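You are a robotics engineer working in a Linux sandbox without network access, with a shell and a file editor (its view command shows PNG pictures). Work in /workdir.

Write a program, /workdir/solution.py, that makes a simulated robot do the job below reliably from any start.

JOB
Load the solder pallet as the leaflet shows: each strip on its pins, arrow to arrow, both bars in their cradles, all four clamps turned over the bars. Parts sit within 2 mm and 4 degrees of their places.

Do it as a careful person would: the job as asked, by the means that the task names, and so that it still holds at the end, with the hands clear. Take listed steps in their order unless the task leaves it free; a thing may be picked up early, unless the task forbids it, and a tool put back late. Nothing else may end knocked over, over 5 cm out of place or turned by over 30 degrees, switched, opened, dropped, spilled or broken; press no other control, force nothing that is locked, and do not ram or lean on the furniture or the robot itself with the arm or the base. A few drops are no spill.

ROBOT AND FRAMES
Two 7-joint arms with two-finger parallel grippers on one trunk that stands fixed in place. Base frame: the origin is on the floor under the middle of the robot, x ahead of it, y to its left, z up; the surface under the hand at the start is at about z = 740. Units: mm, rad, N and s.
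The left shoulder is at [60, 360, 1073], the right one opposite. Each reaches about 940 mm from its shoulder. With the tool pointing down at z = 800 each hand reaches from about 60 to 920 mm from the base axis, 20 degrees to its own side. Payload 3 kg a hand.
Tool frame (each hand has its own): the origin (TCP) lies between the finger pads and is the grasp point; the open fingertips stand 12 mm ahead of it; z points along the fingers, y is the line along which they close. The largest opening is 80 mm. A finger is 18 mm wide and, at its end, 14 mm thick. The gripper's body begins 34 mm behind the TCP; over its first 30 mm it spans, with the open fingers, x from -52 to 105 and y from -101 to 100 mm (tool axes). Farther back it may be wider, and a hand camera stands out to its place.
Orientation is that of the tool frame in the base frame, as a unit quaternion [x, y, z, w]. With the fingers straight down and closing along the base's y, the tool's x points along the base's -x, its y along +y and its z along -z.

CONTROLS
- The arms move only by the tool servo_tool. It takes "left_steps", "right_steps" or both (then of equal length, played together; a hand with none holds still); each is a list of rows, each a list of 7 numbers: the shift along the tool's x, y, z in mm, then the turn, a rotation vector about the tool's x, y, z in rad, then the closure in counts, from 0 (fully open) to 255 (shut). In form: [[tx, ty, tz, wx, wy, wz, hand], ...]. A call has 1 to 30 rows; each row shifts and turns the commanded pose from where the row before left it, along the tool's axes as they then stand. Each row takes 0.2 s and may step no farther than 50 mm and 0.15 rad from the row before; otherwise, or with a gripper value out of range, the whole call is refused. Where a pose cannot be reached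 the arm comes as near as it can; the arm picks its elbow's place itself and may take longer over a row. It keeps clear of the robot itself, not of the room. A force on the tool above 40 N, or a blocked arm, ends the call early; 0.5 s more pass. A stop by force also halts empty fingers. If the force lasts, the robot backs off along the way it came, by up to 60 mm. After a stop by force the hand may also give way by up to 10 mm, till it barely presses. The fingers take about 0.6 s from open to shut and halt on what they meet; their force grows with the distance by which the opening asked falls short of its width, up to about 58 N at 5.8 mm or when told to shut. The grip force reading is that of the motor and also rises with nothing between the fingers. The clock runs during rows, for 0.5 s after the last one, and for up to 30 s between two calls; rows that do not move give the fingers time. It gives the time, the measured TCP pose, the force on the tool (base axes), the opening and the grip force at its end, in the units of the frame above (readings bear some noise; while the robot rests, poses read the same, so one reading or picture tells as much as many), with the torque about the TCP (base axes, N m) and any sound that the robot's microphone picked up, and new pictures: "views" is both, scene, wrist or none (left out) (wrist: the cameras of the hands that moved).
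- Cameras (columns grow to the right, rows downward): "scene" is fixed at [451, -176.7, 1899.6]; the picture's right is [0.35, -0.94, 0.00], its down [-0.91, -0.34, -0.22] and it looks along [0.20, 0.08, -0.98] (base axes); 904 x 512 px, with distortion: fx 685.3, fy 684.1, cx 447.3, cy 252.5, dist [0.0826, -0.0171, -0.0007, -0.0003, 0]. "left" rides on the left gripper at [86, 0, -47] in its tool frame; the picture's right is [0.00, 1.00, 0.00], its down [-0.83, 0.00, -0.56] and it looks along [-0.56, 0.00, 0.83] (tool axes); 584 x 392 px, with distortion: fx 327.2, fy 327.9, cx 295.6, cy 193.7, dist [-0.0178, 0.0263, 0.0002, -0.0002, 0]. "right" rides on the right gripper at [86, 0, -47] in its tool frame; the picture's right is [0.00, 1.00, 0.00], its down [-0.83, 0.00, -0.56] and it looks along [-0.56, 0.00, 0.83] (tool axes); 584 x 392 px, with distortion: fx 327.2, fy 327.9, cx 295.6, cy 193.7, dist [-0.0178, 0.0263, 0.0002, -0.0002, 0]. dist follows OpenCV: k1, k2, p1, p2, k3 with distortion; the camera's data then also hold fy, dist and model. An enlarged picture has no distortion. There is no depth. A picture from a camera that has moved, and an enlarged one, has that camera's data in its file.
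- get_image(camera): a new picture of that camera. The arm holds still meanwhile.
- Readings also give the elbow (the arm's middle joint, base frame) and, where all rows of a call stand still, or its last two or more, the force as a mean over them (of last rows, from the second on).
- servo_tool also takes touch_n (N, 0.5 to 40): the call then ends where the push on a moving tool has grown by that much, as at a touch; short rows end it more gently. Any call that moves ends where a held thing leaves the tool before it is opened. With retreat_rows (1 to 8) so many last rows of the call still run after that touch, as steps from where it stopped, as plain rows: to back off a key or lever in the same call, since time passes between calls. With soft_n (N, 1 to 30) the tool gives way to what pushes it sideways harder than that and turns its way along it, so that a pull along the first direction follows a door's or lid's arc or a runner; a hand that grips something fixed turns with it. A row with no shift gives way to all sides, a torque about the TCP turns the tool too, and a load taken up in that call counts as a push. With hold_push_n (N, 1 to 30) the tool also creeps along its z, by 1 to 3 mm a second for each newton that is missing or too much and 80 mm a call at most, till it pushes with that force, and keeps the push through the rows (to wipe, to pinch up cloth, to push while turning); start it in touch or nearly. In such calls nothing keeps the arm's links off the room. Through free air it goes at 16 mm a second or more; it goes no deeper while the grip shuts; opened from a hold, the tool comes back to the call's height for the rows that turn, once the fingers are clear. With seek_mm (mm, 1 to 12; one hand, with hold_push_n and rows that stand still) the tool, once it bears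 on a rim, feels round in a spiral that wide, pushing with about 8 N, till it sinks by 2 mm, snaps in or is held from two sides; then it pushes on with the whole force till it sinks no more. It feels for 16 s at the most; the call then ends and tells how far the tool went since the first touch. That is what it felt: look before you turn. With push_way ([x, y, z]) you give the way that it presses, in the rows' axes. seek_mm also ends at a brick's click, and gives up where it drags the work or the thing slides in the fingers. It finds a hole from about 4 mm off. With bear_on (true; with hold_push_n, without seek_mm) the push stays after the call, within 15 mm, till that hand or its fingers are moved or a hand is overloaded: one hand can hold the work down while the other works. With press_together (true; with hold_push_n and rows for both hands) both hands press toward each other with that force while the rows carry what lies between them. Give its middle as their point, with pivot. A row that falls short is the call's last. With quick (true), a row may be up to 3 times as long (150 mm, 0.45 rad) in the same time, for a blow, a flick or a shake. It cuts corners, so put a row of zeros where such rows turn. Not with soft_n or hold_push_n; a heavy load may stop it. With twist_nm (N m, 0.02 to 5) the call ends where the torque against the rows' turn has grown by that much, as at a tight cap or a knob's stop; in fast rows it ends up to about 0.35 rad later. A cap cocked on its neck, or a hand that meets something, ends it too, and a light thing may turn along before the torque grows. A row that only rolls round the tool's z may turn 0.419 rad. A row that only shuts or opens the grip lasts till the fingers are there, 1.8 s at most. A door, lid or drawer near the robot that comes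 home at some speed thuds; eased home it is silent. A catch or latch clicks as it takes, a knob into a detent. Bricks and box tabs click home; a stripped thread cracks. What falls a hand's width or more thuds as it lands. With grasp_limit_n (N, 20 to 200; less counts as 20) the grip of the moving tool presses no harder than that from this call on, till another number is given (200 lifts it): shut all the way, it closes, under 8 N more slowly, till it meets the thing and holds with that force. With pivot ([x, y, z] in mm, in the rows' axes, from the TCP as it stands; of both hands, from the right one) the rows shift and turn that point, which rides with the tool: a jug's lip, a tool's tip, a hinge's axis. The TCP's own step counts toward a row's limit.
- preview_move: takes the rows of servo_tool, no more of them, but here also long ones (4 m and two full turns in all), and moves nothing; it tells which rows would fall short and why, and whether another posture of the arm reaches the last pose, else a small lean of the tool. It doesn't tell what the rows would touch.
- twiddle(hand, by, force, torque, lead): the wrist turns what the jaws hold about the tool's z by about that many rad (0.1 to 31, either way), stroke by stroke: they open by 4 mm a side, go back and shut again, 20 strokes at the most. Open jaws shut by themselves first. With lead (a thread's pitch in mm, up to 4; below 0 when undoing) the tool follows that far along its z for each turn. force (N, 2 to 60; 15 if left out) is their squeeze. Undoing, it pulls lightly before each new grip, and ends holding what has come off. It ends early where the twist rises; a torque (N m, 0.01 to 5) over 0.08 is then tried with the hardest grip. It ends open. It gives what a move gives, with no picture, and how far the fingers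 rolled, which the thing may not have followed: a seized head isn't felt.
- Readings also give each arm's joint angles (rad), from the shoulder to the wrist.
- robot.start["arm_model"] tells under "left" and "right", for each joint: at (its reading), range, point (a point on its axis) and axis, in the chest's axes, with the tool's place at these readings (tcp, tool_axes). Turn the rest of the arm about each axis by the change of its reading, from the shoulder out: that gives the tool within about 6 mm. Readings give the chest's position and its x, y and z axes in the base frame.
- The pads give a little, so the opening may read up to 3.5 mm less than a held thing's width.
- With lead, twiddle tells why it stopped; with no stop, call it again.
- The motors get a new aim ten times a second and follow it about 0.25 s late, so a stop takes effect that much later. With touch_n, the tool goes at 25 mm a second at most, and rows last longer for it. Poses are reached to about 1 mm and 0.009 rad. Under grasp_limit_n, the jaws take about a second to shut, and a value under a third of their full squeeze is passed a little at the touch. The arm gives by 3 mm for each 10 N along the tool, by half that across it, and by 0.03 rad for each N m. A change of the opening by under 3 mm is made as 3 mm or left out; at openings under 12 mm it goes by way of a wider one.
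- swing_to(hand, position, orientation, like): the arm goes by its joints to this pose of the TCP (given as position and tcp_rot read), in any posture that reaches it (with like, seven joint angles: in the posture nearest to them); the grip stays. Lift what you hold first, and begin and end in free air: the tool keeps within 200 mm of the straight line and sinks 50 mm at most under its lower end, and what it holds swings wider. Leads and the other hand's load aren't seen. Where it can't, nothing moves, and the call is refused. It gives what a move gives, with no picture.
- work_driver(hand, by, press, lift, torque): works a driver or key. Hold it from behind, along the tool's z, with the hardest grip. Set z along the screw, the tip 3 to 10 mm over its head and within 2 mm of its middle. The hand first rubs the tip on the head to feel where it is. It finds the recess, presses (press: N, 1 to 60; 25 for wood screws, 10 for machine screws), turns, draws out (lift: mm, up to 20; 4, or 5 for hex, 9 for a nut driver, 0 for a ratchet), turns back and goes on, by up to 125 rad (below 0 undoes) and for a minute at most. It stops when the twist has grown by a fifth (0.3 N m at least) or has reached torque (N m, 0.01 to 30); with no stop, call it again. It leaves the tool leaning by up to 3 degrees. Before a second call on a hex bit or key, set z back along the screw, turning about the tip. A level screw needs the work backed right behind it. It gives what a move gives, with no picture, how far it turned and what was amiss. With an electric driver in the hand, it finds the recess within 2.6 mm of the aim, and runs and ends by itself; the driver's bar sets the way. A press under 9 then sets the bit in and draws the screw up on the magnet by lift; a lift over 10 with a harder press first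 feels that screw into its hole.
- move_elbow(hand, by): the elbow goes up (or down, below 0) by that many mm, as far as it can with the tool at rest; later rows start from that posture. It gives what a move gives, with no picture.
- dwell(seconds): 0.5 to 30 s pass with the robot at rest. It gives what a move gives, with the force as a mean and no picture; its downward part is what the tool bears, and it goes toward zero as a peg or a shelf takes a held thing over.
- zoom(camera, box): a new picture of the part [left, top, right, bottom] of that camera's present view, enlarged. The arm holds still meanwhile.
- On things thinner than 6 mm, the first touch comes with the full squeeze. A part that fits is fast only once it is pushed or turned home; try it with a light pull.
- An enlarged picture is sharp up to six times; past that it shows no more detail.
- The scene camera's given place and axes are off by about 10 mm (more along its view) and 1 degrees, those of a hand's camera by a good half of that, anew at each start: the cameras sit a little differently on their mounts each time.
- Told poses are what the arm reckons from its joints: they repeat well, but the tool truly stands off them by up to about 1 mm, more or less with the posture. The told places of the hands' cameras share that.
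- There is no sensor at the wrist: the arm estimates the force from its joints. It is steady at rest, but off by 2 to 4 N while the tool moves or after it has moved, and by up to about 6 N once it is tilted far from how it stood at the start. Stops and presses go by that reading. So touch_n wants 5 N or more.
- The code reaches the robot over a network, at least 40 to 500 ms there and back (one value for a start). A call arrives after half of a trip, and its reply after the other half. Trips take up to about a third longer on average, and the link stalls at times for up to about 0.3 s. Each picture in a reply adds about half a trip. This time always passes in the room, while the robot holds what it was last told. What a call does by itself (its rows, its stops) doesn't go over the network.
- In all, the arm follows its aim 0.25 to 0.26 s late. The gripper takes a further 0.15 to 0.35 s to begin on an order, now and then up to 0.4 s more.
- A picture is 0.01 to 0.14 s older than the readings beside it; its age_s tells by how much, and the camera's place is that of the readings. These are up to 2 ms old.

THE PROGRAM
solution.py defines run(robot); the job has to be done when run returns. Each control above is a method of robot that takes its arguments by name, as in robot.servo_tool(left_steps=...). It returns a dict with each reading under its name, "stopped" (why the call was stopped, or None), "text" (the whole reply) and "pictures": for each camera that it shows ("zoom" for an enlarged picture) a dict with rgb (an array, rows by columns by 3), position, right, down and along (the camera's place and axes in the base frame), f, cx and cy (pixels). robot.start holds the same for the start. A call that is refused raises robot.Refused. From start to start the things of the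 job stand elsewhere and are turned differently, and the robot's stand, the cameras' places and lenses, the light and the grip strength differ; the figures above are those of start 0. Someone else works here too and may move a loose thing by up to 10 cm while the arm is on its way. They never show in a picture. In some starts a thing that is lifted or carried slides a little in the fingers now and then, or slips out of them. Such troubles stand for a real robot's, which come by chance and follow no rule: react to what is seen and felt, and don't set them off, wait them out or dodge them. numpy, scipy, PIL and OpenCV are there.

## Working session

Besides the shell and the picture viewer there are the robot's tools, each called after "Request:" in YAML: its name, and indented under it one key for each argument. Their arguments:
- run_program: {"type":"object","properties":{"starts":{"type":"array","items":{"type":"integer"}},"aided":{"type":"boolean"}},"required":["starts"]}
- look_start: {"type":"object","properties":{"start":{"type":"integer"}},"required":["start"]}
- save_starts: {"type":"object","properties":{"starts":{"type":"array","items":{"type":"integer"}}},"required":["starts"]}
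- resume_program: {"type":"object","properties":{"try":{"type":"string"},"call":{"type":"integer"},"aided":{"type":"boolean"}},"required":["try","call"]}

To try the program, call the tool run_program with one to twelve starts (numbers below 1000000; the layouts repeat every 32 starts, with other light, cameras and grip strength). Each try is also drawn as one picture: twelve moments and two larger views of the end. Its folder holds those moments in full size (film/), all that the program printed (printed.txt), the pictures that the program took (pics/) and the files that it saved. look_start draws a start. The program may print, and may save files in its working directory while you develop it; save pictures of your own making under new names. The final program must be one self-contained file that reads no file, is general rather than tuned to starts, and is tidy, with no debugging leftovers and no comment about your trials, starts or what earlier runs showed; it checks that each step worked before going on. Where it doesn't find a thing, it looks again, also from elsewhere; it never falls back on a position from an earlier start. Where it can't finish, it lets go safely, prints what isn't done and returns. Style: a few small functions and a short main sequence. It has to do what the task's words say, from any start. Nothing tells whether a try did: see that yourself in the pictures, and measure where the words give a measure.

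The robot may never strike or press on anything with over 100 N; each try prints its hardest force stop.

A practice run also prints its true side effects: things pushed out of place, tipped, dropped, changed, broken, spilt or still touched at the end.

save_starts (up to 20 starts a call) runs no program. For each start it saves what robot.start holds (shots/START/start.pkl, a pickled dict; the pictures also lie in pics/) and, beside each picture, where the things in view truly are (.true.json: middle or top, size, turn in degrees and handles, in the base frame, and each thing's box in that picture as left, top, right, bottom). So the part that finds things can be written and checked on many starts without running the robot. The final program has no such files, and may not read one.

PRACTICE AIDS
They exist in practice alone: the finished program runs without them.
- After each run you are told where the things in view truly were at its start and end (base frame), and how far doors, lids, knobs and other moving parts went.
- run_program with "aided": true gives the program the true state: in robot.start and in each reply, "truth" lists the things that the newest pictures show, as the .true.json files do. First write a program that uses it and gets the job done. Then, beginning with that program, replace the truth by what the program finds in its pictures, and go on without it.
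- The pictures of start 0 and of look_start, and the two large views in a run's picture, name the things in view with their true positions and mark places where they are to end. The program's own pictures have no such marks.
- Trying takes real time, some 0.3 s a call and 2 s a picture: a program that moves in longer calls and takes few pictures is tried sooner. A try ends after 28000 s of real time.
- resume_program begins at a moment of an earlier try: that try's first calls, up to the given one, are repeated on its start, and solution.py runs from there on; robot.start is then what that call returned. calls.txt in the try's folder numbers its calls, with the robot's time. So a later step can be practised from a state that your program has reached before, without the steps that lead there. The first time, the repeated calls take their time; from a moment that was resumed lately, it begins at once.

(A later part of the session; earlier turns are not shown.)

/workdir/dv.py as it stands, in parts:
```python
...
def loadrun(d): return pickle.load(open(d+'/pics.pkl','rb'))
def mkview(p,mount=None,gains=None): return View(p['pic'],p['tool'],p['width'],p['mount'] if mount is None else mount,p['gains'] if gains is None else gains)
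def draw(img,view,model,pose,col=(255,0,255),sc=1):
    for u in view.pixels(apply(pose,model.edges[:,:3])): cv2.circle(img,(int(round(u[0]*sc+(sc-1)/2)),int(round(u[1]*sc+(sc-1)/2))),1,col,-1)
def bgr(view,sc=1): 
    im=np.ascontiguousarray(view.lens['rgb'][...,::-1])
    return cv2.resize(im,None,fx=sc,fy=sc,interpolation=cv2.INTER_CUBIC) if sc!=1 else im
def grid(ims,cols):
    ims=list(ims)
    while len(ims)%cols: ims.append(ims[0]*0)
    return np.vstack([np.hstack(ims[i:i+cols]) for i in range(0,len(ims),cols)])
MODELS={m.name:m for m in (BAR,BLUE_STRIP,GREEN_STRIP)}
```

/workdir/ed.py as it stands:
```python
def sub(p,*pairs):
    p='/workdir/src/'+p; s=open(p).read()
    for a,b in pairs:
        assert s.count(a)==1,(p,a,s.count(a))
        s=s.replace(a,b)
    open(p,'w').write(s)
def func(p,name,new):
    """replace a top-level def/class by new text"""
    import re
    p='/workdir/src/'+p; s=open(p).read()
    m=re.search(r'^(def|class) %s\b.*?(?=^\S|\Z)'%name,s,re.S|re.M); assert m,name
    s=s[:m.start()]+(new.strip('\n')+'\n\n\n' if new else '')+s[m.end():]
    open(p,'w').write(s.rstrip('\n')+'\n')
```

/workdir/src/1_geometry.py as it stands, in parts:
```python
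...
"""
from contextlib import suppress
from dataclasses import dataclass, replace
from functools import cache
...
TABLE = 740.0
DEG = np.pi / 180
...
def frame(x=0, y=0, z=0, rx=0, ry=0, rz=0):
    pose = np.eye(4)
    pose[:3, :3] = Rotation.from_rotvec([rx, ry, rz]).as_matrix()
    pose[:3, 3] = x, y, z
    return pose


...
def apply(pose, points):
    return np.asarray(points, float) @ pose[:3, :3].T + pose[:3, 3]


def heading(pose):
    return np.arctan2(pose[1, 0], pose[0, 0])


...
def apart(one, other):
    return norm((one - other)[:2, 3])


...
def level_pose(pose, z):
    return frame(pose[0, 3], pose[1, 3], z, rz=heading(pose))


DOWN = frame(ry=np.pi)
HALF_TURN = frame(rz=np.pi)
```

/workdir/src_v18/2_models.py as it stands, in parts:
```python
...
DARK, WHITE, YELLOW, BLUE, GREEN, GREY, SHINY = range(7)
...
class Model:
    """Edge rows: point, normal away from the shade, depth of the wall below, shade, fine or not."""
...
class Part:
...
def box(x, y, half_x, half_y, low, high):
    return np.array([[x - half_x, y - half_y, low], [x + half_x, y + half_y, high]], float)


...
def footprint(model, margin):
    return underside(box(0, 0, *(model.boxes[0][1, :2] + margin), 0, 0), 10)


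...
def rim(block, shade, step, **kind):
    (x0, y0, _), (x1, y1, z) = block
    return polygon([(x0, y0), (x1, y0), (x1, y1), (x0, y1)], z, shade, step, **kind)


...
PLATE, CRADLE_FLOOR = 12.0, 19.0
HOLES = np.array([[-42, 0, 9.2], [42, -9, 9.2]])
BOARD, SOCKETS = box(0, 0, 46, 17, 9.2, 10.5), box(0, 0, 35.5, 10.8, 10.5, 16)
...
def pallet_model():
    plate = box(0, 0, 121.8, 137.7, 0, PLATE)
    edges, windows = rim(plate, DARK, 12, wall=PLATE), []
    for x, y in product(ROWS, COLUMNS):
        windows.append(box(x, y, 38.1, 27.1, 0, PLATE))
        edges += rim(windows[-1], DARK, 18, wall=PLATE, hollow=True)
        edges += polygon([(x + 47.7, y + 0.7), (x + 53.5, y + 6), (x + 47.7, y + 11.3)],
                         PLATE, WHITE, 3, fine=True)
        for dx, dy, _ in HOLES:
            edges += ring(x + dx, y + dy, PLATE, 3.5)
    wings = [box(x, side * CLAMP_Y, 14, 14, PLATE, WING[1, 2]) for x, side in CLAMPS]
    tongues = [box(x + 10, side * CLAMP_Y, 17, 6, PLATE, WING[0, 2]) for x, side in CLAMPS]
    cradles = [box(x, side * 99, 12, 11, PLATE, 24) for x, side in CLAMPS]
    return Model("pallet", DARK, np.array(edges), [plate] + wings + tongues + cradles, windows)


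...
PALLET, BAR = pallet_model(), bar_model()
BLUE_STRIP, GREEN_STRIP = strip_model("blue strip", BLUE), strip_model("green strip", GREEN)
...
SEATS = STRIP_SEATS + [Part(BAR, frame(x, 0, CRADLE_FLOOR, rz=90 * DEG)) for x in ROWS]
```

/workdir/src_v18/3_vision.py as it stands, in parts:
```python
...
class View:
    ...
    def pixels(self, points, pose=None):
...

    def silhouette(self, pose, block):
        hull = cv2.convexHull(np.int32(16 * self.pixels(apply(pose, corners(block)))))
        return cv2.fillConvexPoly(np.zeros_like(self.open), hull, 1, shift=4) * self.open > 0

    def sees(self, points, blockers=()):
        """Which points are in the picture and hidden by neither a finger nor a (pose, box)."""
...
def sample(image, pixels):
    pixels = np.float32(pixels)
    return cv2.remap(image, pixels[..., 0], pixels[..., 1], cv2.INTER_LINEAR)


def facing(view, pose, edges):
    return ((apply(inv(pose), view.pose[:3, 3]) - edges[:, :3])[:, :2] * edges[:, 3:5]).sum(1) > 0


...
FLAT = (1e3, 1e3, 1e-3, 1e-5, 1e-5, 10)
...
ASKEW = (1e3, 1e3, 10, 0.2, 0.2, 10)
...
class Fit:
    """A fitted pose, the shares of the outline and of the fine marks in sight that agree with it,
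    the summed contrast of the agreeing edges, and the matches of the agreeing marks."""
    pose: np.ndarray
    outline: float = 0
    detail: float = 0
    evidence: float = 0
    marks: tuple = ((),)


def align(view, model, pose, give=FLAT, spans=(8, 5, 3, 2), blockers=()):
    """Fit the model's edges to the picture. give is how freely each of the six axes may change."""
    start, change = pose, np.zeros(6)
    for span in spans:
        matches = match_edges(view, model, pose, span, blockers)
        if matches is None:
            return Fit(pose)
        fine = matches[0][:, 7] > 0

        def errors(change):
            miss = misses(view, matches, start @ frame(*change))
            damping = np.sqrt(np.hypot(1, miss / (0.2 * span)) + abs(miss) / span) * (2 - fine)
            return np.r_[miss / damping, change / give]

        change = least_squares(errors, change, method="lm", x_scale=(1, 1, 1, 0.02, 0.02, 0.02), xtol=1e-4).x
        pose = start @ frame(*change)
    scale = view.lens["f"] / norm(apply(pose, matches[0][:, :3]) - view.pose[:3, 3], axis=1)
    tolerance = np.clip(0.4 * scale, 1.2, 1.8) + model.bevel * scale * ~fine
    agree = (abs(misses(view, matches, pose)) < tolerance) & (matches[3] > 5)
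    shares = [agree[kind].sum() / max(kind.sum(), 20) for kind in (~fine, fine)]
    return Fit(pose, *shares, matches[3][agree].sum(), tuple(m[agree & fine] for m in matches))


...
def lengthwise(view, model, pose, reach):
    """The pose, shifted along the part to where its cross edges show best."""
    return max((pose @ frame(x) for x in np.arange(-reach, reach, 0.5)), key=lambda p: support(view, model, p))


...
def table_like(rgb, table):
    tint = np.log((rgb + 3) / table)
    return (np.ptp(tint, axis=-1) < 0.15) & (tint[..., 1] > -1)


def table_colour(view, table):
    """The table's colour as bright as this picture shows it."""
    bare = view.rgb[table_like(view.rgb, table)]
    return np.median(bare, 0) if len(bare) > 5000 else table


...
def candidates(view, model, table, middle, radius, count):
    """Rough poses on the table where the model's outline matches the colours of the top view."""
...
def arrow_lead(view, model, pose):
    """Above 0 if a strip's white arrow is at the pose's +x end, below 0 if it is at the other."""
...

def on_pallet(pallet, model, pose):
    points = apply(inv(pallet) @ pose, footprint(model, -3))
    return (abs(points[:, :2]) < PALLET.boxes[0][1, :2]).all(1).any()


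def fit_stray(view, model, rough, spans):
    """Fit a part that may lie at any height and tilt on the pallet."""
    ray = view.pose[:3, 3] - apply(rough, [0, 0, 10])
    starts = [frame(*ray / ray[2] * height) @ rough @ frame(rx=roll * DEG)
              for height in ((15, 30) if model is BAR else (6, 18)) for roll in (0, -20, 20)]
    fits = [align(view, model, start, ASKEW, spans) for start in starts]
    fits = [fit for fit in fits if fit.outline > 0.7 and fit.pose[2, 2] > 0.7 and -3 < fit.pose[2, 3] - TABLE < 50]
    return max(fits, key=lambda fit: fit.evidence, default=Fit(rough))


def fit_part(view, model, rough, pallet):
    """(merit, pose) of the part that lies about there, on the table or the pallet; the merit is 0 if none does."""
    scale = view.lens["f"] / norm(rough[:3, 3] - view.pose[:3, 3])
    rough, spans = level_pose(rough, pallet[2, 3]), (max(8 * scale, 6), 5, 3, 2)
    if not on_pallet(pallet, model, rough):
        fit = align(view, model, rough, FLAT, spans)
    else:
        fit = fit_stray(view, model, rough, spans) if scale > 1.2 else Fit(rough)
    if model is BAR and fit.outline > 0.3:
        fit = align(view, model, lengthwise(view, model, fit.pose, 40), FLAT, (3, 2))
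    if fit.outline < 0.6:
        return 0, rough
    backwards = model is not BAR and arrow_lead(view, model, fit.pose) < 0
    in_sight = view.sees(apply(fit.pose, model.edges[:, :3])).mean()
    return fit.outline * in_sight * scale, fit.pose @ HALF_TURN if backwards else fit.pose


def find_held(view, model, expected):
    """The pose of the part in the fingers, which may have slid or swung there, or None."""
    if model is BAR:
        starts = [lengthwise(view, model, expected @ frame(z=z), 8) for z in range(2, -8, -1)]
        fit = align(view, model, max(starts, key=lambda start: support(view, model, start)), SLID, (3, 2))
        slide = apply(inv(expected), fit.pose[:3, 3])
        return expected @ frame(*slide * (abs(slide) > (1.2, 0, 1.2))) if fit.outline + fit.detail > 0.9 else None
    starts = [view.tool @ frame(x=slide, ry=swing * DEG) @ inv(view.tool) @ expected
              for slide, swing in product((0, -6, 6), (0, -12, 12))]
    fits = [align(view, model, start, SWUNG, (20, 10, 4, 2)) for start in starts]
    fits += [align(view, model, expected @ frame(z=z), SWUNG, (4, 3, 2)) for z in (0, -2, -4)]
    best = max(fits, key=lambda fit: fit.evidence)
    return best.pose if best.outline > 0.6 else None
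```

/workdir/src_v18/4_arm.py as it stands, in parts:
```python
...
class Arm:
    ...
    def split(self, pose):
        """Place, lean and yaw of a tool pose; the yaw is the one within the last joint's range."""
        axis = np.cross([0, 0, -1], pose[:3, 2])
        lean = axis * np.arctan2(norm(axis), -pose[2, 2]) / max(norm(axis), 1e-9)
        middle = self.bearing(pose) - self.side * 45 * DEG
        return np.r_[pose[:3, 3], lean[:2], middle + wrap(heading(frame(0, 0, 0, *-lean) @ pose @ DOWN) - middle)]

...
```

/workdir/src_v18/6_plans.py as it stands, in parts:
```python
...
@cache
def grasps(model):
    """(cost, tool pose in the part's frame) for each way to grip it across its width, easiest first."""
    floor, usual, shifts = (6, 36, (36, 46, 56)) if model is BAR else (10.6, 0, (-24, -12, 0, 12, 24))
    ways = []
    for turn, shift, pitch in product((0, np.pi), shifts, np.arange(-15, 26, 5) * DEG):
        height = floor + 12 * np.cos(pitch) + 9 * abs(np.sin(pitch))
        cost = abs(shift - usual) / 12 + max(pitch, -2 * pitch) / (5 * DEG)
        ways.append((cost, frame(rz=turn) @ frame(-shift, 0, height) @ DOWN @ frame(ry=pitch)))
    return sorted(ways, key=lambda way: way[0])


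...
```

```bash
cd /workdir && cat ed.py dv.py sm.py lg2.sh; echo ----; cat t22.py; echo ----; cat t23.py; echo; echo ----; cat t_plan.py; ls runs runs/019* | head -60
```

```text
def sub(p,*pairs):
    p='/workdir/src/'+p; s=open(p).read()
    for a,b in pairs:
        assert s.count(a)==1,(p,a,s.count(a))
        s=s.replace(a,b)
    open(p,'w').write(s)
def func(p,name,new):
    """replace a top-level def/class by new text"""
    import re
    p='/workdir/src/'+p; s=open(p).read()
    m=re.search(r'^(def|class) %s\b.*?(?=^\S|\Z)'%name,s,re.S|re.M); assert m,name
    s=s[:m.start()]+(new.strip('\n')+'\n\n\n' if new else '')+s[m.end():]
    open(p,'w').write(s.rstrip('\n')+'\n')
import pickle,sys,numpy as np,cv2,importlib.util,glob
src=''.join(open(f).read() for f in sorted(glob.glob('/workdir/src/[1-8]_*.py')))
exec(compile(src,'sol','exec'))
def loadrun(d): return pickle.load(open(d+'/pics.pkl','rb'))
def mkview(p,mount=None,gains=None): return View(p['pic'],p['tool'],p['width'],p['mount'] if mount is None else mount,p['gains'] if gains is None else gains)
def draw(img,view,model,pose,col=(255,0,255),sc=1):
    for u in view.pixels(apply(pose,model.edges[:,:3])): cv2.circle(img,(int(round(u[0]*sc+(sc-1)/2)),int(round(u[1]*sc+(sc-1)/2))),1,col,-1)
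def bgr(view,sc=1): 
    im=np.ascontiguousarray(view.lens['rgb'][...,::-1])
    return cv2.resize(im,None,fx=sc,fy=sc,interpolation=cv2.INTER_CUBIC) if sc!=1 else im
def grid(ims,cols):
    ims=list(ims)
    while len(ims)%cols: ims.append(ims[0]*0)
    return np.vstack([np.hstack(ims[i:i+cols]) for i in range(0,len(ims),cols)])
MODELS={m.name:m for m in (BAR,BLUE_STRIP,GREEN_STRIP)}
# one-line summary of troubles per run
import sys,re,collections,numpy as np
for run in sys.argv[1:]:
    L=[l.strip() for l in open(run+'/log.txt')]; c=collections.Counter(); j=0; sl=[]; F=0
    for i,l in enumerate(L):
        for k in ('>survey','<pick False','<seat_part False','<put_down False','>put_down','>drag','<spot_again False','<find_held None','<track_pallet None','<clamp_angle None','>calibrate','<plan None'):
            if l.startswith(k): c[k.strip('<>')]+=1
        if 'STOP' in l: c['STOP '+re.sub(r'.*hand\): ','',l)[:24]]+=1
        m=re.search(r'F (\[.*?\]) j \[(\S+),',l)
        if m:
            j=max(j,abs(float(m.group(2)))); F=max(F,np.linalg.norm(eval(m.group(1))))
            if re.search(r' t [\d.]+ +[a-z]',l) and 'sound' in l: c['sound']+=1
        if l.startswith('slide'):
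            v=eval(l[l.index('['):])
            if max(map(abs,v))>2.5: sl.append(l[6:9]+'%.0f/%.0f'%(v[0],v[4]))
    tries=sum(1 for i,l in enumerate(L) if l.startswith('err') and L[i-2].startswith('err') and L[i-4].startswith('err'))
    print(run[5:],'lowerings',tries,'clamplooks',sum(l.startswith('<clamp_angle') for l in L),'j1 %.1f F %.0f'%(j,F),dict(c),*sl)
#!/bin/bash
./lg.sh $1 ${2:-150} | grep -v "is_seated True\|search_pallet\|find_held\|check_seats\|<survey\|>load\|<load\|>pick\|<pick True\|spot_again True\|>seat_part\|set_aside\|<close_clamp"
----
# first survey of each run against the layout's truth
from dv import *
from t10 import B
from util_dev import truth
import time
for run in sys.argv[1:]:
    R=loadrun(run); T=truth(int(run.split('start')[1])%32); t0=time.time(); good={}; bad=[]
    for i,p in enumerate(R['pics']):
        if 'load' in p['tag']: break
        if not p['tag'].endswith('survey/look_at'): continue
        v=mkview(p); bn=B(p); c=v.pose; t=c[:3,3]+c[:3,2]*(c[2,3]-TABLE)/-c[2,2]
        class A: table=p['table']
        for m in MODELS.values():
            for sc,q in loose_parts(bn,A,v,m,frame(*t),380):
                if not lies_free(v,m,q,p['table']): continue
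                d,k=min((norm(q[:2,3]-x['centre'][:2]),k) for k,x in enumerate(T) if m.name.split()[0] in x['name'].split())
                if d<6: good[k]=max(good.get(k,(0,)),(round(sc,2),round(d,1),m.name[:2]))
                else: bad.append((i,m.name[:3],round(sc,2),int(d)))
    print(run[5:],len(good),' '.join('%s:%.2f/%.1f'%(g[2],g[0],g[1]) for g in good.values()),'BAD',*['%d:%s/%.2f/%d'%b for b in bad],'%.0fs'%(time.time()-t0))
----
from dv import *
ims=[]
for a in sys.argv[1:]:
    run,idx=a.split(':'); R=loadrun('runs/'+run)
    for i in map(int,idx.split(',')):
        p=R['pics'][i]; im=bgr(mkview(p),1.3); cv2.putText(im,'%s %d'%(run,i),(4,14),0,0.5,(0,255,255),1); ims.append(im)
cv2.imwrite('pics/t6.png',grid(ims,2))

----
from dv import *
from util_dev import truth,start
import time
class R:
    def __init__(s,st): s.start=st
def mkbench(s):
    b=Bench(R(start(s))); T=truth(s)
    c=[t for t in T if 'pallet' in t['name']][0]['centre']; b.pallet=frame(c[0],c[1],TABLE)
    for t in T:
        n=t['name']
        if 'strip' in n: b.loose.append(Part(BLUE_STRIP if 'blue' in n else GREEN_STRIP,frame(*t['centre'][:2],TABLE,rz=(t['yaw']+90)*DEG)))
        if 'bar' in n: b.loose.append(Part(BAR,frame(*t['centre'][:2],TABLE,rz=t['yaw']*DEG)))
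    L=[t for t in T if t['name']=='leaflet']
    L=frame(*L[0]['centre'][:2],0,rz=(L[0]['yaw']+90)*DEG) if L else frame(c[0]+147+97,c[1]+20,0)
    loc=apply(inv(L),CELLS)
    b.backdrop=TABLE+np.where(abs(loc[...,1])<220,np.clip((loc[...,0]+96.5)*2,0,280),0)
    b.bare=(b.backdrop==TABLE)&(CELLS[...,0]>c[0]-235)&(CELLS[...,1]>c[1]-590)&(CELLS[...,1]<c[1]+590)&(b.heights(margin=4)==TABLE)
    return b
def desc(g):
    return 'f%d s%d p%d'%(g[0,0]>0,g[0,3]*(1 if g[0,0]>0 else -1),round(np.degrees(np.arcsin(-g[2,0]))))
if __name__=='__main__':
  for s in (map(int,sys.argv[1:]) if sys.argv[1:] else range(32)):
    b=mkbench(s); out=[]; t0=time.time()
    for seat in SEATS:
        if not any(p.model is seat.model for p in b.loose): out.append('missing'); continue
        for k in range(5):
            j=plan(b,seat)
            if j is None: out.append('FAIL '+seat.model.name+str([p.pose[:2,3] for p in b.loose if p.model is seat.model])); break
            if isinstance(j,Drag):
                out.append('DRAG%s %s(%d,%d)'%(j.arm.hand[0],j.part.model.name[:3],*j.shift[:2,3])); j.part.pose=j.shift@j.part.pose
            elif j.spot is not None:
                out.append('stage%s[%s]'%(j.arm.hand[0],desc(j.grasp) if j.cost else '')); j.part.pose=j.spot
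            else:
                out.append(j.arm.hand[0]+('[%s]'%desc(j.grasp) if j.cost else '')); b.loose.remove(j.part); b.filled.add(seat); break
    print(s,'%.1fs'%(time.time()-t0),*out)
runs:
002_start1
004_start0
005_start0
006_start0
007_start0
008_start38
008_start49
008_start52
009_start2
010_start2
011_start13
011_start2
011_start30
011_start9
012_start13
012_start30
013_start13
014_start13
014_start30
015_start70
015_start84
016_start100
016_start102
016_start107
016_start113
016_start123
016_start99
017_start0
018_start123
018_start99
019_start128
019_start129
019_start133
019_start135
019_start136
019_start138
019_start140
019_start142

runs/019_start128:
calls.txt
film
film.png
log.txt
pics
pics.pkl
printed.txt
solution.py

runs/019_start129:
calls.txt
film
film.png
log.txt
pics
pics.pkl
printed.txt
solution.py
```

```bash
cd /workdir && python3 t23.py 019_start138:36,38 019_start142:39,46 && python3 sm.py runs/01[5-9]_*
```

```text
015_start70 lowerings 6 clamplooks 0 j1 0.7 F 8 {'calibrate': 2, 'survey': 7, 'STOP the force on the tool ch': 1, 'put_down': 2, 'drag': 1, 'spot_again False': 1, 'pick False': 1, 'plan None': 6}
015_start84 lowerings 9 clamplooks 8 j1 1.0 F 6 {'calibrate': 2, 'survey': 1, 'STOP the force on the tool ch': 1, 'drag': 1} gre0/0
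016_start100 lowerings 9 clamplooks 8 j1 0.9 F 9 {'calibrate': 2, 'survey': 4, 'put_down': 1, 'spot_again False': 3, 'pick False': 3, 'STOP the force on the tool ch': 1}
016_start102 lowerings 8 clamplooks 8 j1 0.7 F 9 {'calibrate': 2, 'survey': 2, 'STOP the held thing left the ': 1, 'pick False': 1, 'put_down': 2, 'drag': 1}
016_start107 lowerings 11 clamplooks 8 j1 1.0 F 10 {'calibrate': 2, 'survey': 1, 'drag': 1, 'STOP the force on the tool ch': 1} blu-2/-4 blu1/4
016_start113 lowerings 10 clamplooks 8 j1 0.7 F 8 {'calibrate': 2, 'survey': 3, 'spot_again False': 1, 'pick False': 3, 'drag': 2, 'STOP the held thing left the ': 1}
016_start123 lowerings 8 clamplooks 16 j1 2.9 F 6 {'calibrate': 2, 'survey': 2, 'drag': 2, 'spot_again False': 1, 'pick False': 1}
016_start99 lowerings 29 clamplooks 0 j1 2.8 F 10 {'calibrate': 2, 'survey': 26, 'put_down': 6, 'pick False': 24, 'STOP the held thing left the ': 2, 'find_held None': 6, 'seat_part False': 6, 'STOP the force on the tool ch': 1, 'spot_again False': 18, 'STOP the arm was blocked; the': 2, 'STOP the arm was blocked (for': 3} gre6/12 gre-6/-11 bar17/0 bar-16/-0 bar18/-0 bar-17/-0 bar17/-0 bar-13/0 bar-3/-0 bar17/-0 bar-17/0 bar17/0 bar-16/-0 bar17/-0 bar-17/0 bar18/-0 bar-17/0 bar17/-0 bar-17/0Traceback (most recent call last):
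  File "/workdir/sm.py", line 4, in <module>
    L=[l.strip() for l in open(run+'/log.txt')]; c=collections.Counter(); j=0; sl=[]; F=0
                          ~~~~^^^^^^^^^^^^^^^^
FileNotFoundError: [Errno 2] No such file or directory: 'runs/017_start0/log.txt'
```

View /workdir/pics/t6.png

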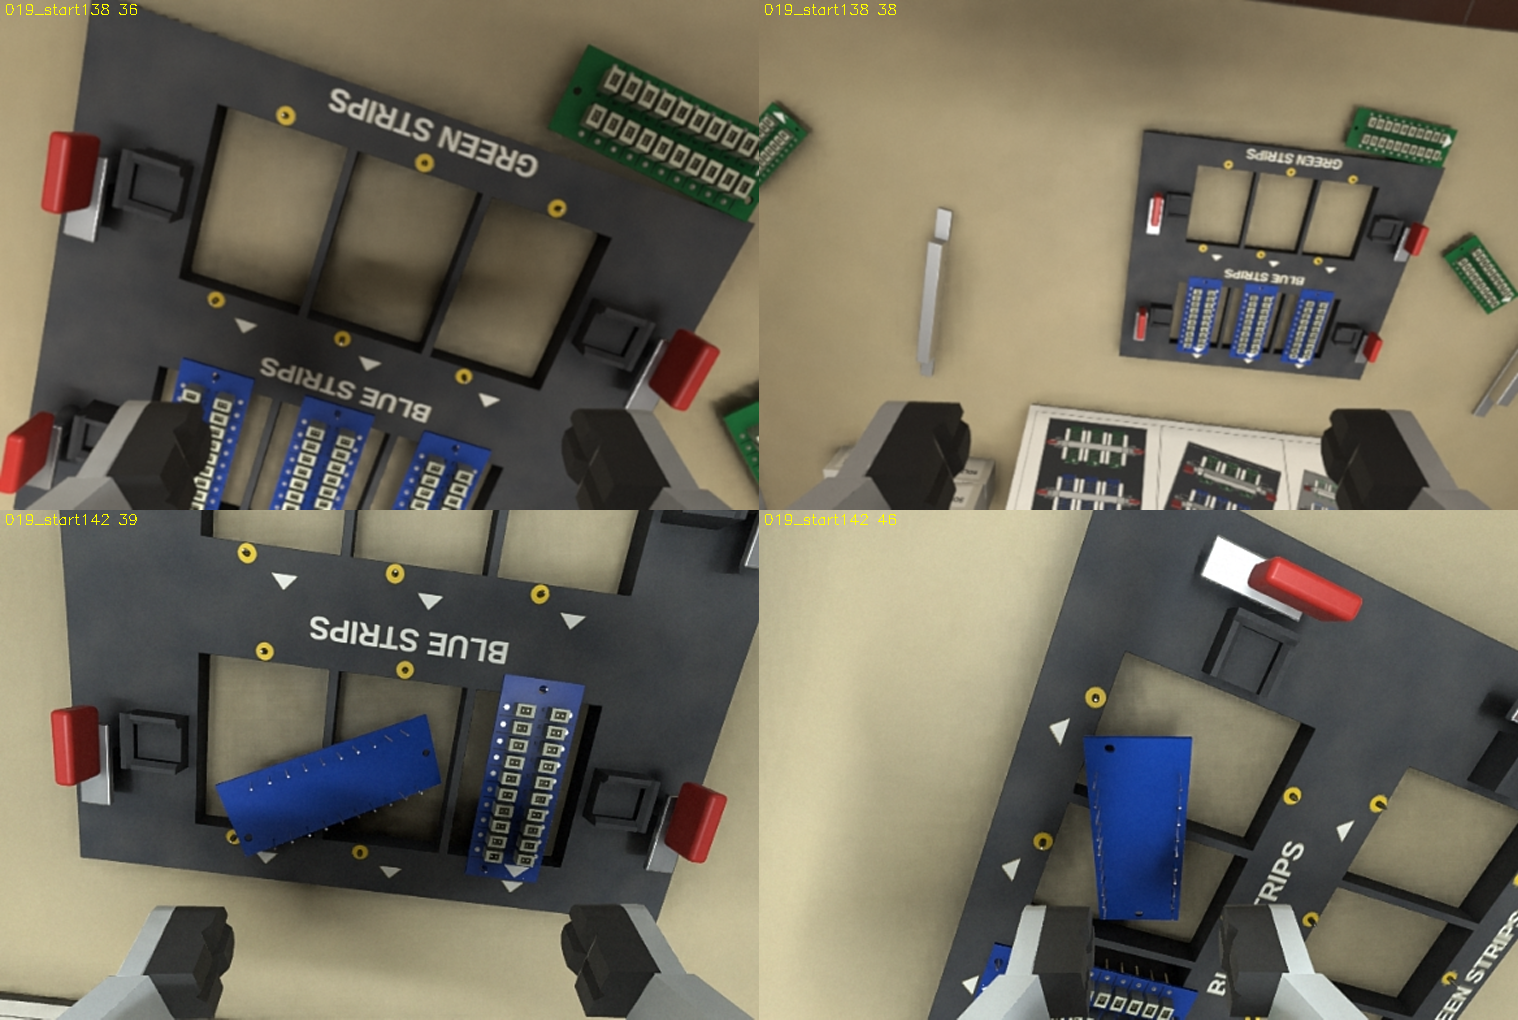

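```bash
cd /workdir && for r in runs/01[5689]_*; do grep -B1 "held thing left" $r/log.txt | grep -v '^--' | sed "s/ F \[.*\] j \[[^]]*\]//; s/^ */${r#runs/} /" | cut -c1-140; done; python3 sm.py runs/01[89]_* | cut -c1-330
```

```text
016_start102 .70 r [600.4 -400.1 762.9 h55.7 t0.3] w 20.60 t 157.50 
016_start102 .71 r [600.1 -400.8 787.6 h55.5 t0.3] w 0.00 t 158.90 STOP stopped in row 4 (right hand): the held thing left the tool; the com
016_start113 .186 r [701.8 -618.4 758.1 h167.1 t0.4] w 13.70 t 405.60 
016_start113 .187 r [702.6 -618.8 783.3 h167.3 t0.3] w 0.00 t 407.10 STOP stopped in row 4 (right hand): the held thing left the tool; the c
016_start99 .201 r [846.4 -440.6 758.8 h-66.0 t5.0] w 13.40 t 478.50 
016_start99 .202 r [846.2 -439.9 784.2 h-66.0 t5.0] w 0.00 t 480.20 STOP stopped in row 4 (right hand): the held thing left the tool; the co
016_start99 >seat_part  right bar[60.0 0.0 19.0 h90.0 t0.0]
016_start99 .541 r [759.3 -317.1 820.8 h5.2 t4.8] w 0.00 t 1249.80 STOP stopped in row 4 (right hand): the held thing left the tool; the com
018_start99 >seat_part  right blue strip[60.0 58.0 2.8 h0.0 t0.0]
018_start99 .57 r [786.3 -44.1 827.6 h160.1 t7.6] w 0.00 t 151.10 STOP stopped in row 27 (right hand): the held thing left the tool; the com
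019_start138 >seat_part  right green strip[-60.0 58.0 2.8 h0.0 t0.0]
019_start138 .107 r [582.4 -87.5 824.2 h42.3 t0.3] w 0.00 t 217.60 STOP stopped in row 7 (right hand): the held thing left the tool; the com
019_start138 .219 r [651.3 -651.4 762.7 h136.0 t0.2] w 20.70 t 462.60 
019_start138 .220 r [651.0 -651.2 787.1 h136.0 t0.2] w 0.00 t 464.00 STOP stopped in row 4 (right hand): the held thing left the tool; the c
019_start138 >seat_part  right green strip[-60.0 0.0 2.8 h0.0 t0.0]
019_start138 .269 r [650.9 -553.2 824.3 h109.2 t0.3] w 0.00 t 577.30 STOP stopped in row 8 (right hand): the held thing left the tool; the c
019_start140 slide blue strip [0.63, -0.05, -0.6, 0.07, -0.19, 0.29]
019_start140 .93 l [696.2 29.8 781.2 h0.4 t10.3] w 0.00 t 212.00 STOP stopped in row 6 (left hand): the held thing left the tool; the comman
019_start140 >seat_part  right green strip[-60.0 -58.0 2.8 h0.0 t0.0]
019_start140 .177 r [655.1 -277.7 799.4 h-0.1 t0.0] w 0.00 t 395.70 STOP stopped in row 24 (right hand): the held thing left the tool; the c
019_start140 .207 r [756.2 -422.2 757.2 h169.1 t0.2] w 13.60 t 462.90 
019_start140 .208 r [756.5 -422.1 783.0 h169.1 t0.3] w 0.00 t 464.30 STOP stopped in row 4 (right hand): the held thing left the tool; the c
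019_start142 >seat_part  right blue strip[60.0 0.0 2.8 h0.0 t0.0]
019_start142 .78 r [646.0 -466.3 824.7 h38.1 t0.5] w 0.00 t 165.70 STOP stopped in row 8 (right hand): the held thing left the tool; the com
019_start142 >seat_part  right blue strip[60.0 0.0 2.8 h0.0 t0.0]
019_start142 .106 r [710.7 -307.6 825.4 h153.9 t0.2] w 0.00 t 227.50 STOP stopped in row 22 (right hand): the held thing left the tool; the 
018_start123 lowerings 9 clamplooks 8 j1 0.8 F 7 {'calibrate': 2, 'survey': 1, 'drag': 2}
018_start99 lowerings 8 clamplooks 8 j1 0.6 F 7 {'calibrate': 2, 'survey': 3, 'STOP the held thing left the ': 1, 'seat_part False': 1, 'put_down': 1, 'spot_again False': 1, 'pick False': 2, 'STOP the force on the tool ch': 1}
019_start128 lowerings 8 clamplooks 8 j1 0.8 F 5 {'calibrate': 2, 'survey': 1, 'pick False': 1, 'put_down': 1}
019_start129 lowerings 14 clamplooks 8 j1 0.7 F 7 {'calibrate': 2, 'survey': 2, 'seat_part False': 1, 'put_down': 1} blu-1/-4 blu1/4 blu-1/-4 blu1/4 blu-1/-4 blu1/4 blu-1/-4 blu1/4 blu-1/-4 blu1/4 bar-4/0
019_start133 lowerings 10 clamplooks 8 j1 0.8 F 7 {'calibrate': 2, 'survey': 1, 'put_down': 1, 'STOP the force on the tool ch': 1}
019_start135 lowerings 14 clamplooks 8 j1 0.8 F 5 {'calibrate': 2, 'survey': 3, 'pick False': 1, 'put_down': 3, 'STOP the force on the tool ch': 6, 'seat_part False': 2, 'find_held None': 1} gre-0/0 bar12/-0 bar-12/-0
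019_start136 lowerings 10 clamplooks 8 j1 0.9 F 9 {'calibrate': 2, 'survey': 1, 'pick False': 1, 'put_down': 2} gre1/3 gre-1/-3 gre1/3 gre-1/-3
019_start138 lowerings 5 clamplooks 0 j1 0.7 F 5 {'calibrate': 2, 'survey': 8, 'STOP the force on the tool ch': 1, 'STOP the held thing left the ': 3, 'seat_part False': 2, 'spot_again False': 1, 'pick False': 2, 'plan None': 4}
019_start140 lowerings 7 clamplooks 8 j1 0.8 F 5 {'calibrate': 2, 'survey': 4, 'put_down': 1, 'STOP the held thing left the ': 3, 'put_down False': 1, 'seat_part False': 1, 'pick False': 1}
019_start142 lowerings 1 clamplooks 0 j1 0.7 F 5 {'calibrate': 2, 'survey': 6, 'pick False': 13, 'STOP the held thing left the ': 2, 'seat_part False': 2, 'spot_again False': 2}
```

```bash
cd /workdir && cat t10.py | head -30; python3 - <<'E'
from ed import *
sub('2_models.py',
 ('The fingers grip across width with their tips at tip_height, at one of the shifts from the middle.',
  'The fingers grip across width, with their tips at one of the levels and at one of the shifts from the middle.'),
 ('    tip_height: float = 0\n','    levels: tuple = ()\n'),
 ('21.6, 10.6, (0,','21.6, (10.6, 13.2), (0,'),
 ('13.6, 6, (36, 46, 56)','13.6, (6, 13.2), (36, 46, 56)'),
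 ('34, 2, (24, -24, 12, -12)','34, (2,), (24, 12)'),
 ('boxes=[box(0, -7, 106, 2.45, 0, 13.6), box(0, 0, 75, 9.45, 0, 13.6)],\n                   width=18.9, tip_height=3,','boxes=[box(0, 0, x, 9.45, 0, 13.6) for x in (106, 75)],\n                   width=18.9, levels=(3, 8),'))
func('6_plans.py','grasps','''
def grasps(model):
    """(cost, tool pose in the part's frame) for each way to grip it across its width, easiest first."""
    ways = []
    for level, turn, shift, pitch in product(model.levels, (0, np.pi), model.shifts, np.arange(-15, 26, 5) * DEG):
        height = level + 12 * np.cos(pitch) + 9 * abs(np.sin(pitch))
        cost = abs(shift - model.shifts[0]) / 12 + max(pitch, -2 * pitch) / (5 * DEG) + 10 * model.levels.index(level)
        ways.append((cost, frame(rz=turn) @ frame(-shift, 0, height) @ DOWN @ frame(ry=pitch)))
    return sorted(ways, key=lambda way: way[0])
''')
E
grep -n -B2 "^def grasps" src/6_plans.py
cat > t27.py <<'E'
# outline/detail of upright fits in the close looks of spot_again
from dv import *
from t10 import B
import re
for run in sys.argv[1:]:
    R=loadrun(run); L=[l.strip() for l in open(run+'/log.txt')]; out=[]; cur=None
    for l in L:
        m=re.match(r'>(pick|drag) +(Carry|Drag)\(\w+ ([a-z ]+)\[(\S+) (\S+) (\S+) h(\S+)',l)
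        if m: cur=(MODELS[m.group(3)],frame(*map(float,m.group(4,5,6)),rz=float(m.group(7))*DEG))
        if l.startswith('pic '):
            i=int(l.split()[1]); p=R['pics'][i]
            if p['tag'].endswith('spot_again'):
                v=mkview(p); model,e=cur; best=None
                for r in candidates(v,model,table_colour(v,p['table']),e[:2,3],40,5)+[e]:
                    sc=v.lens['f']/norm(r[:3,3]-v.pose[:3,3]); r=level_pose(r,p['pallet'][2,3])
                    f=align(v,model,r,FLAT,(max(8*sc,6),5,3,2))
                    if model is BAR and f.outline>0.3: f=align(v,model,lengthwise(v,model,f.pose,40),FLAT,(3,2))
                    if best is None or f.evidence>best.evidence: best=f
                if best.outline<0.9 or best.detail<0.7: out.append('%d%s:%.2f/%.2f/%.1f'%(i,model.name[:2],best.outline,best.detail,sc))
    print(run[5:],*out)
E
python3 t27.py runs/018_* runs/019_*
```

```text
from dv import *
class B(Bench):
    def __init__(s,p): s.pallet=p['pallet']; s.filled={SEATS[i] for i in p['filled']}; s.loose=[]
def sil(view,pose,block):
    hull=cv2.convexHull(np.int32(16*view.pixels(apply(pose,corners(block)))))
    return cv2.fillConvexPoly(np.zeros(view.open.shape,np.uint8),hull,1,shift=4)*view.open>0
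for run in sys.argv[1:] if __name__=="__main__" else ():
  R=loadrun(run)
  for i,p in enumerate(R['pics']):
    if not p['tag'].endswith('close_clamp'): continue
    v=mkview(p); b=B(p); pal=track_pallet(b,v)
    if pal is None: print(i,None); continue
    clamp=min(CLAMPS,key=lambda c:apart(clamp_frame(pal,c,0),p['tool']))
    red=(v.rgb[...,0]>1.8*v.rgb[...,1]+5)&sil(v,clamp_frame(pal,clamp,0),box(0,0,20,20,26,48))
    out=[]
    for W in (WING,box(0,0,14,3.5,28,45),box(0,0,13.5,3.2,28,45.5)):
        sc=[]
        A=np.arange(-10,101,1)
        for a in A:
            s=sil(v,clamp_frame(pal,clamp,a*DEG),W); sc.append((s&red).sum()/max((s|red).sum(),1))
        k=np.argmax(sc); out.append('%4d %.2f (%.2f %.2f)'%(A[k],sc[k],sc[max(k-5,0)],sc[min(k+5,110)]))
    print(i,clamp,*out)
26-
27-@cache
28:def grasps(model):
018_start123 51gr:0.00/0.00/2.2 59ba:0.97/0.50/1.8 63ba:0.97/0.58/1.7
018_start99 29bl:0.55/0.36/2.4 48gr:0.39/0.42/2.3
019_start128 50ba:0.97/0.50/1.7 53ba:0.99/0.56/1.6
019_start129
019_start133 60ba:0.98/0.61/1.6
019_start135 51ba:0.99/0.62/1.6 65ba:0.97/0.56/1.6 70ba:0.98/0.68/1.6 81ba:0.95/0.50/1.6
019_start136
019_start138 53gr:0.00/0.00/2.2
019_start140 71ba:0.97/0.70/1.7 74ba:0.99/0.53/1.5
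019_start142 45bl:0.51/0.04/2.3 46bl:0.50/0.01/1.9 47bl:0.55/0.06/2.1 48bl:0.49/0.01/1.9 56bl:0.46/0.05/2.4 57bl:0.49/0.01/1.9 65bl:0.58/0.03/2.4 73bl:0.54/0.04/2.4 74bl:0.60/0.03/1.9 75bl:0.57/0.01/2.4 76bl:0.59/0.03/1.9 77bl:0.49/0.05/2.4
```

```bash
cd /workdir && python3 - <<'E'
from ed import *
sub('1_geometry.py',('from contextlib import suppress\n','from collections import Counter\nfrom contextlib import suppress\n'))
sub('2_models.py',
 ('''    righted: np.ndarray = None
''','''    righted: np.ndarray = None

    @property
    def is_bar(self):
        return self.name == "bar"
'''),
 ('edges += ring(x + dx, y + dy, PLATE, 3.5)','edges += ring(x + dx, y + dy, PLATE, 3.5, YELLOW)'),
 ('for dx, dy, _ in HOLES','for dx, dy in HOLES'),
 ('HOLES = np.array([[-42, 0, 9.2], [42, -9, 9.2]])','HOLES = ((-42, 0), (42, -9))'))
func('2_models.py','ring','''
def ring(x, y, z, radius, shade, hollow=False):
    ways = [np.array([np.cos(a), np.sin(a)]) for a in np.arange(12) * 30 * DEG]
    return [[*(way * radius + (x, y)), z, *(-way if hollow else way), 0, shade, True] for way in ways]
''')
func('2_models.py','pins_up','''
def pins_up(strip):
    boxes = [box(0, 0, 46, 17, 5.5, 6.8), box(0, 0, 35.5, 8, 6.8, 16)]
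    edges = rim(boxes[0], strip.shade, 3, wall=1.3)
    for x, y in HOLES:
        edges += ring(x, -y, 6.8, 1.8, strip.shade, hollow=True)
    return Model(strip.name, strip.shade, np.array(edges), boxes, 34, (2,), (24, 12), righted=frame(z=16, rx=np.pi))
''')
sub('3_vision.py',
 ('''    def silhouette(self''','''    def scale(self, points):
        """Pixels to the millimetre at these points."""
        return self.lens["f"] / norm(points - self.pose[:3, 3], axis=-1)

    def silhouette(self'''),
 ('scale = view.lens["f"] / norm(apply(pose, matches[0][:, :3]) - view.pose[:3, 3], axis=1)','scale = view.scale(apply(pose, matches[0][:, :3]))'),
 ('''    if model is BAR:
        starts = [lengthwise(view, model, expected @ frame(z=z), 8) for z in range(2, -8, -1)]''','''    if model.is_bar:
        starts = [lengthwise(view, model, expected @ frame(z=-z), 8) for z in range(8)]'''),
 ('(abs(slide) > (1.2, 0, 1.2))','(abs(slide) > (1.5, 0, 1.5))'))
func('3_vision.py','lies_free','''
def lies_free(view, part, table):
    """Whether the table shows along both sides of the part, as it does not for a print on the leaflet."""
    edges, table = part.model.edges[part.model.edges[:, 7] == 0], table_colour(view, table)
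    points = edges[:, :3] + np.c_[5 * edges[:, 3:5], -edges[:, 2] * facing(view, part.pose, edges)]
    points = apply(part.pose, points)
    bare, seen = table_like(sample(view.rgb, view.pixels(points)[None])[0], table), view.sees(points)
    return all((bare & side).sum() > 0.6 * side.sum() + 2 for side in (seen & (edges[:, 4] == y) for y in (1, -1)))
''')
func('3_vision.py','on_pallet','''
def on_pallet(pallet, part):
    points = apply(inv(pallet) @ part.pose, footprint(part.model, -3))
    return (abs(points[:, :2]) < PALLET.boxes[0][1, :2]).all(1).any()
''')
func('3_vision.py','fit_stray','''
def fit_from(view, model, starts, give):
    """The best fit from any of these starts that leaves the part lying on something."""
    spans = (max(8 * view.scale(starts[0][:3, 3]), 6), 5, 3, 2)
    fits = [align(view, model, start, give, spans) for start in starts]
    fit = max((fit for fit in fits if fit.pose[2, 2] > 0.7 and -4 < fit.pose[2, 3] - TABLE < 50),
              key=lambda fit: fit.outline, default=Fit(starts[0]))
    if model.is_bar and fit.outline > 0.3:
        fit = align(view, model, lengthwise(view, model, fit.pose, 40), give, (3, 2))
    return fit


def fit_lying(view, part, pallet, close):
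    """Fit a part that lies flat on the table or, if seen from close by, at any height and tilt."""
    model, rough = part.model, level_pose(part.pose, pallet[2, 3])
    flat = Fit(rough) if on_pallet(pallet, part) else fit_from(view, model, [rough], FLAT)
    if flat.outline > 0.85 or not close:
        return flat
    ray = view.pose[:3, 3] - apply(rough, [0, 0, 10])
    starts = [frame(*ray / ray[2] * height) @ rough @ frame(rx=roll * DEG)
              for height in ((3, 15, 30) if model.is_bar else (6, 18)) for roll in (0, -20, 20)]
    return max(flat, fit_from(view, model, starts, ASKEW), key=lambda fit: fit.quality)
''')
func('3_vision.py','fit_part','''
def fit_part(view, model, rough, pallet):
    """(merit, part) for what lies about there; the merit is 0 if it cannot be told for such a part."""
    scale = view.scale(rough[:3, 3])
    close = scale > 1.2
    fit = fit_lying(view, Part(model, rough), pallet, close)
    if close and (fit.outline < 0.9 or fit.detail < 0.4):
        others = [Part(OVERTURNED[model], rough @ turn) for turn in (np.eye(4), HALF_TURN)]
        fit, model = max([(fit, model)] + [(fit_lying(view, other, pallet, close), other.model) for other in others],
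                         key=lambda option: option[0].quality)
    if fit.outline < 0.6 or close and fit.detail < 0.3:
        return 0, Part(model, rough)
    backwards = model in (BLUE_STRIP, GREEN_STRIP) and arrow_lead(view, model, fit.pose) < 0
    in_sight = view.sees(apply(fit.pose, model.edges[:, :3])).mean()
    return fit.quality * in_sight * scale, Part(model, fit.pose @ HALF_TURN if backwards else fit.pose)
''')
sub('3_vision.py',('''    marks: tuple = ((),)
''','''    marks: tuple = ((),)

    @property
    def quality(self):
        return self.outline + self.detail
'''),('if fit.outline + fit.detail > 0.9 else None','if fit.quality > 0.9 else None'))
E
grep -n "HOLES" src/*.py
cat > t28.py <<'E'
# fit_part on given pictures: run:i,j kind
from dv import *
from t10 import B
import time
ims=[]
for a in sys.argv[1:]:
    run,idx,kind=a.split(':'); R=loadrun('runs/'+run); model=[m for n,m in MODELS.items() if n.startswith(kind)][0]
    for i in map(int,idx.split(',')):
        p=R['pics'][i]; v=mkview(p); c=v.pose; t=c[:3,3]+c[:3,2]*(c[2,3]-TABLE)/-c[2,2]; im=bgr(v,1.3); t0=time.time(); out=[]
        for r in candidates(v,model,table_colour(v,p['table']),t[:2],160,5):
            if any(apart(r,p['pallet']@SEATS[k].pose)<10 for k in p['filled']): continue
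            m,q=fit_part(v,model,r,p['pallet'])
            f=align(v,q.model,q.pose,(1e-3,)*3+(1e-5,)*3,(2,))
            out.append('%s m%.2f o%.2f d%.2f (%.1f %.1f z%.1f h%.0f t%.0f)'%('UP' if q.model is model else 'OVER',m,f.outline,f.detail,*q.pose[:2,3],q.pose[2,3]-p['pallet'][2,3],heading(q.pose)/DEG,np.arccos(min(q.pose[2,2],1))/DEG) if m else '-')
            if m: draw(im,v,q.model,q.pose,sc=1.3)
        print(run,i,*out,'%.1fs'%(time.time()-t0)); cv2.putText(im,'%s %d'%(run,i),(4,14),0,0.5,(0,255,255),1); ims.append(im)
cv2.imwrite('pics/t6.png',grid(ims[:6],2))
E
python3 t28.py 019_start142:39,45,46,47,48,56,65:bl 019_start138:36:gr 018_start99:29:bl
```

```text
src/2_models.py:79:HOLES = ((-42, 0), (42, -9))
src/2_models.py:95:        for dx, dy in HOLES:
src/2_models.py:120:    for x, y in HOLES:
019_start142 39 OVER m3.25 o1.00 d1.00 (734.5 -295.3 z10.7 h-66 t16) 0.7s
019_start142 45 OVER m3.44 o0.88 d0.65 (734.4 -295.6 z10.9 h-66 t17) - 1.9s
019_start142 46 - 1.2s
019_start142 47 OVER m3.37 o1.00 d0.80 (734.1 -295.1 z10.9 h-66 t17) - 2.4s
019_start142 48 - 1.0s
019_start142 56 OVER m4.02 o1.00 d0.95 (733.8 -295.2 z10.9 h-66 t17) - 2.0s
019_start142 65 OVER m4.19 o1.00 d0.80 (734.0 -295.1 z10.8 h-66 t18) - 1.8s
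019_start138 36 UP m2.67 o1.00 d1.00 (573.1 -81.3 z0.3 h84 t5) 0.3s
018_start99 29 UP m4.35 o1.00 d1.00 (798.2 -67.6 z10.2 h-24 t10) 0.4s
```

```bash
cd /workdir && python3 - <<'E'
from ed import *
sub('3_vision.py',
 ('''    starts = [frame(*ray / ray[2] * height) @ rough @ frame(rx=roll * DEG)
              for height in ((3, 15, 30) if model.is_bar else (6, 18)) for roll in (0, -20, 20)]
    return max(flat, fit_from(view, model, starts, ASKEW), key=lambda fit: fit.quality)''',
 '''    pitch = 25 / model.boxes[0][1, 0] / 2
    starts = [frame(*ray / ray[2] * height) @ rough @ frame(0, 0, 0, *tilt)
              for height in (4, 16, 28)[:2 + model.is_bar]
              for tilt in ((0, 0), (0.35, 0), (-0.35, 0), (0, pitch), (0, -pitch))]
    return max(flat, fit_from(view, model, [part.pose, *starts], ASKEW), key=lambda fit: fit.quality)'''))
E
python3 t28.py 019_start142:39,45,46,48,56,65:bl
```

```text
019_start142 39 OVER m3.25 o1.00 d1.00 (734.6 -295.3 z10.6 h-66 t16) 1.3s
019_start142 45 OVER m3.94 o1.00 d0.90 (734.3 -295.3 z10.8 h-66 t17) - 4.0s
019_start142 46 - 1.9s
019_start142 48 - 1.7s
019_start142 56 OVER m4.02 o1.00 d0.95 (733.8 -295.2 z10.9 h-66 t17) - 3.5s
019_start142 65 OVER m4.19 o1.00 d0.80 (734.0 -295.1 z10.8 h-66 t18) - 3.7s
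```

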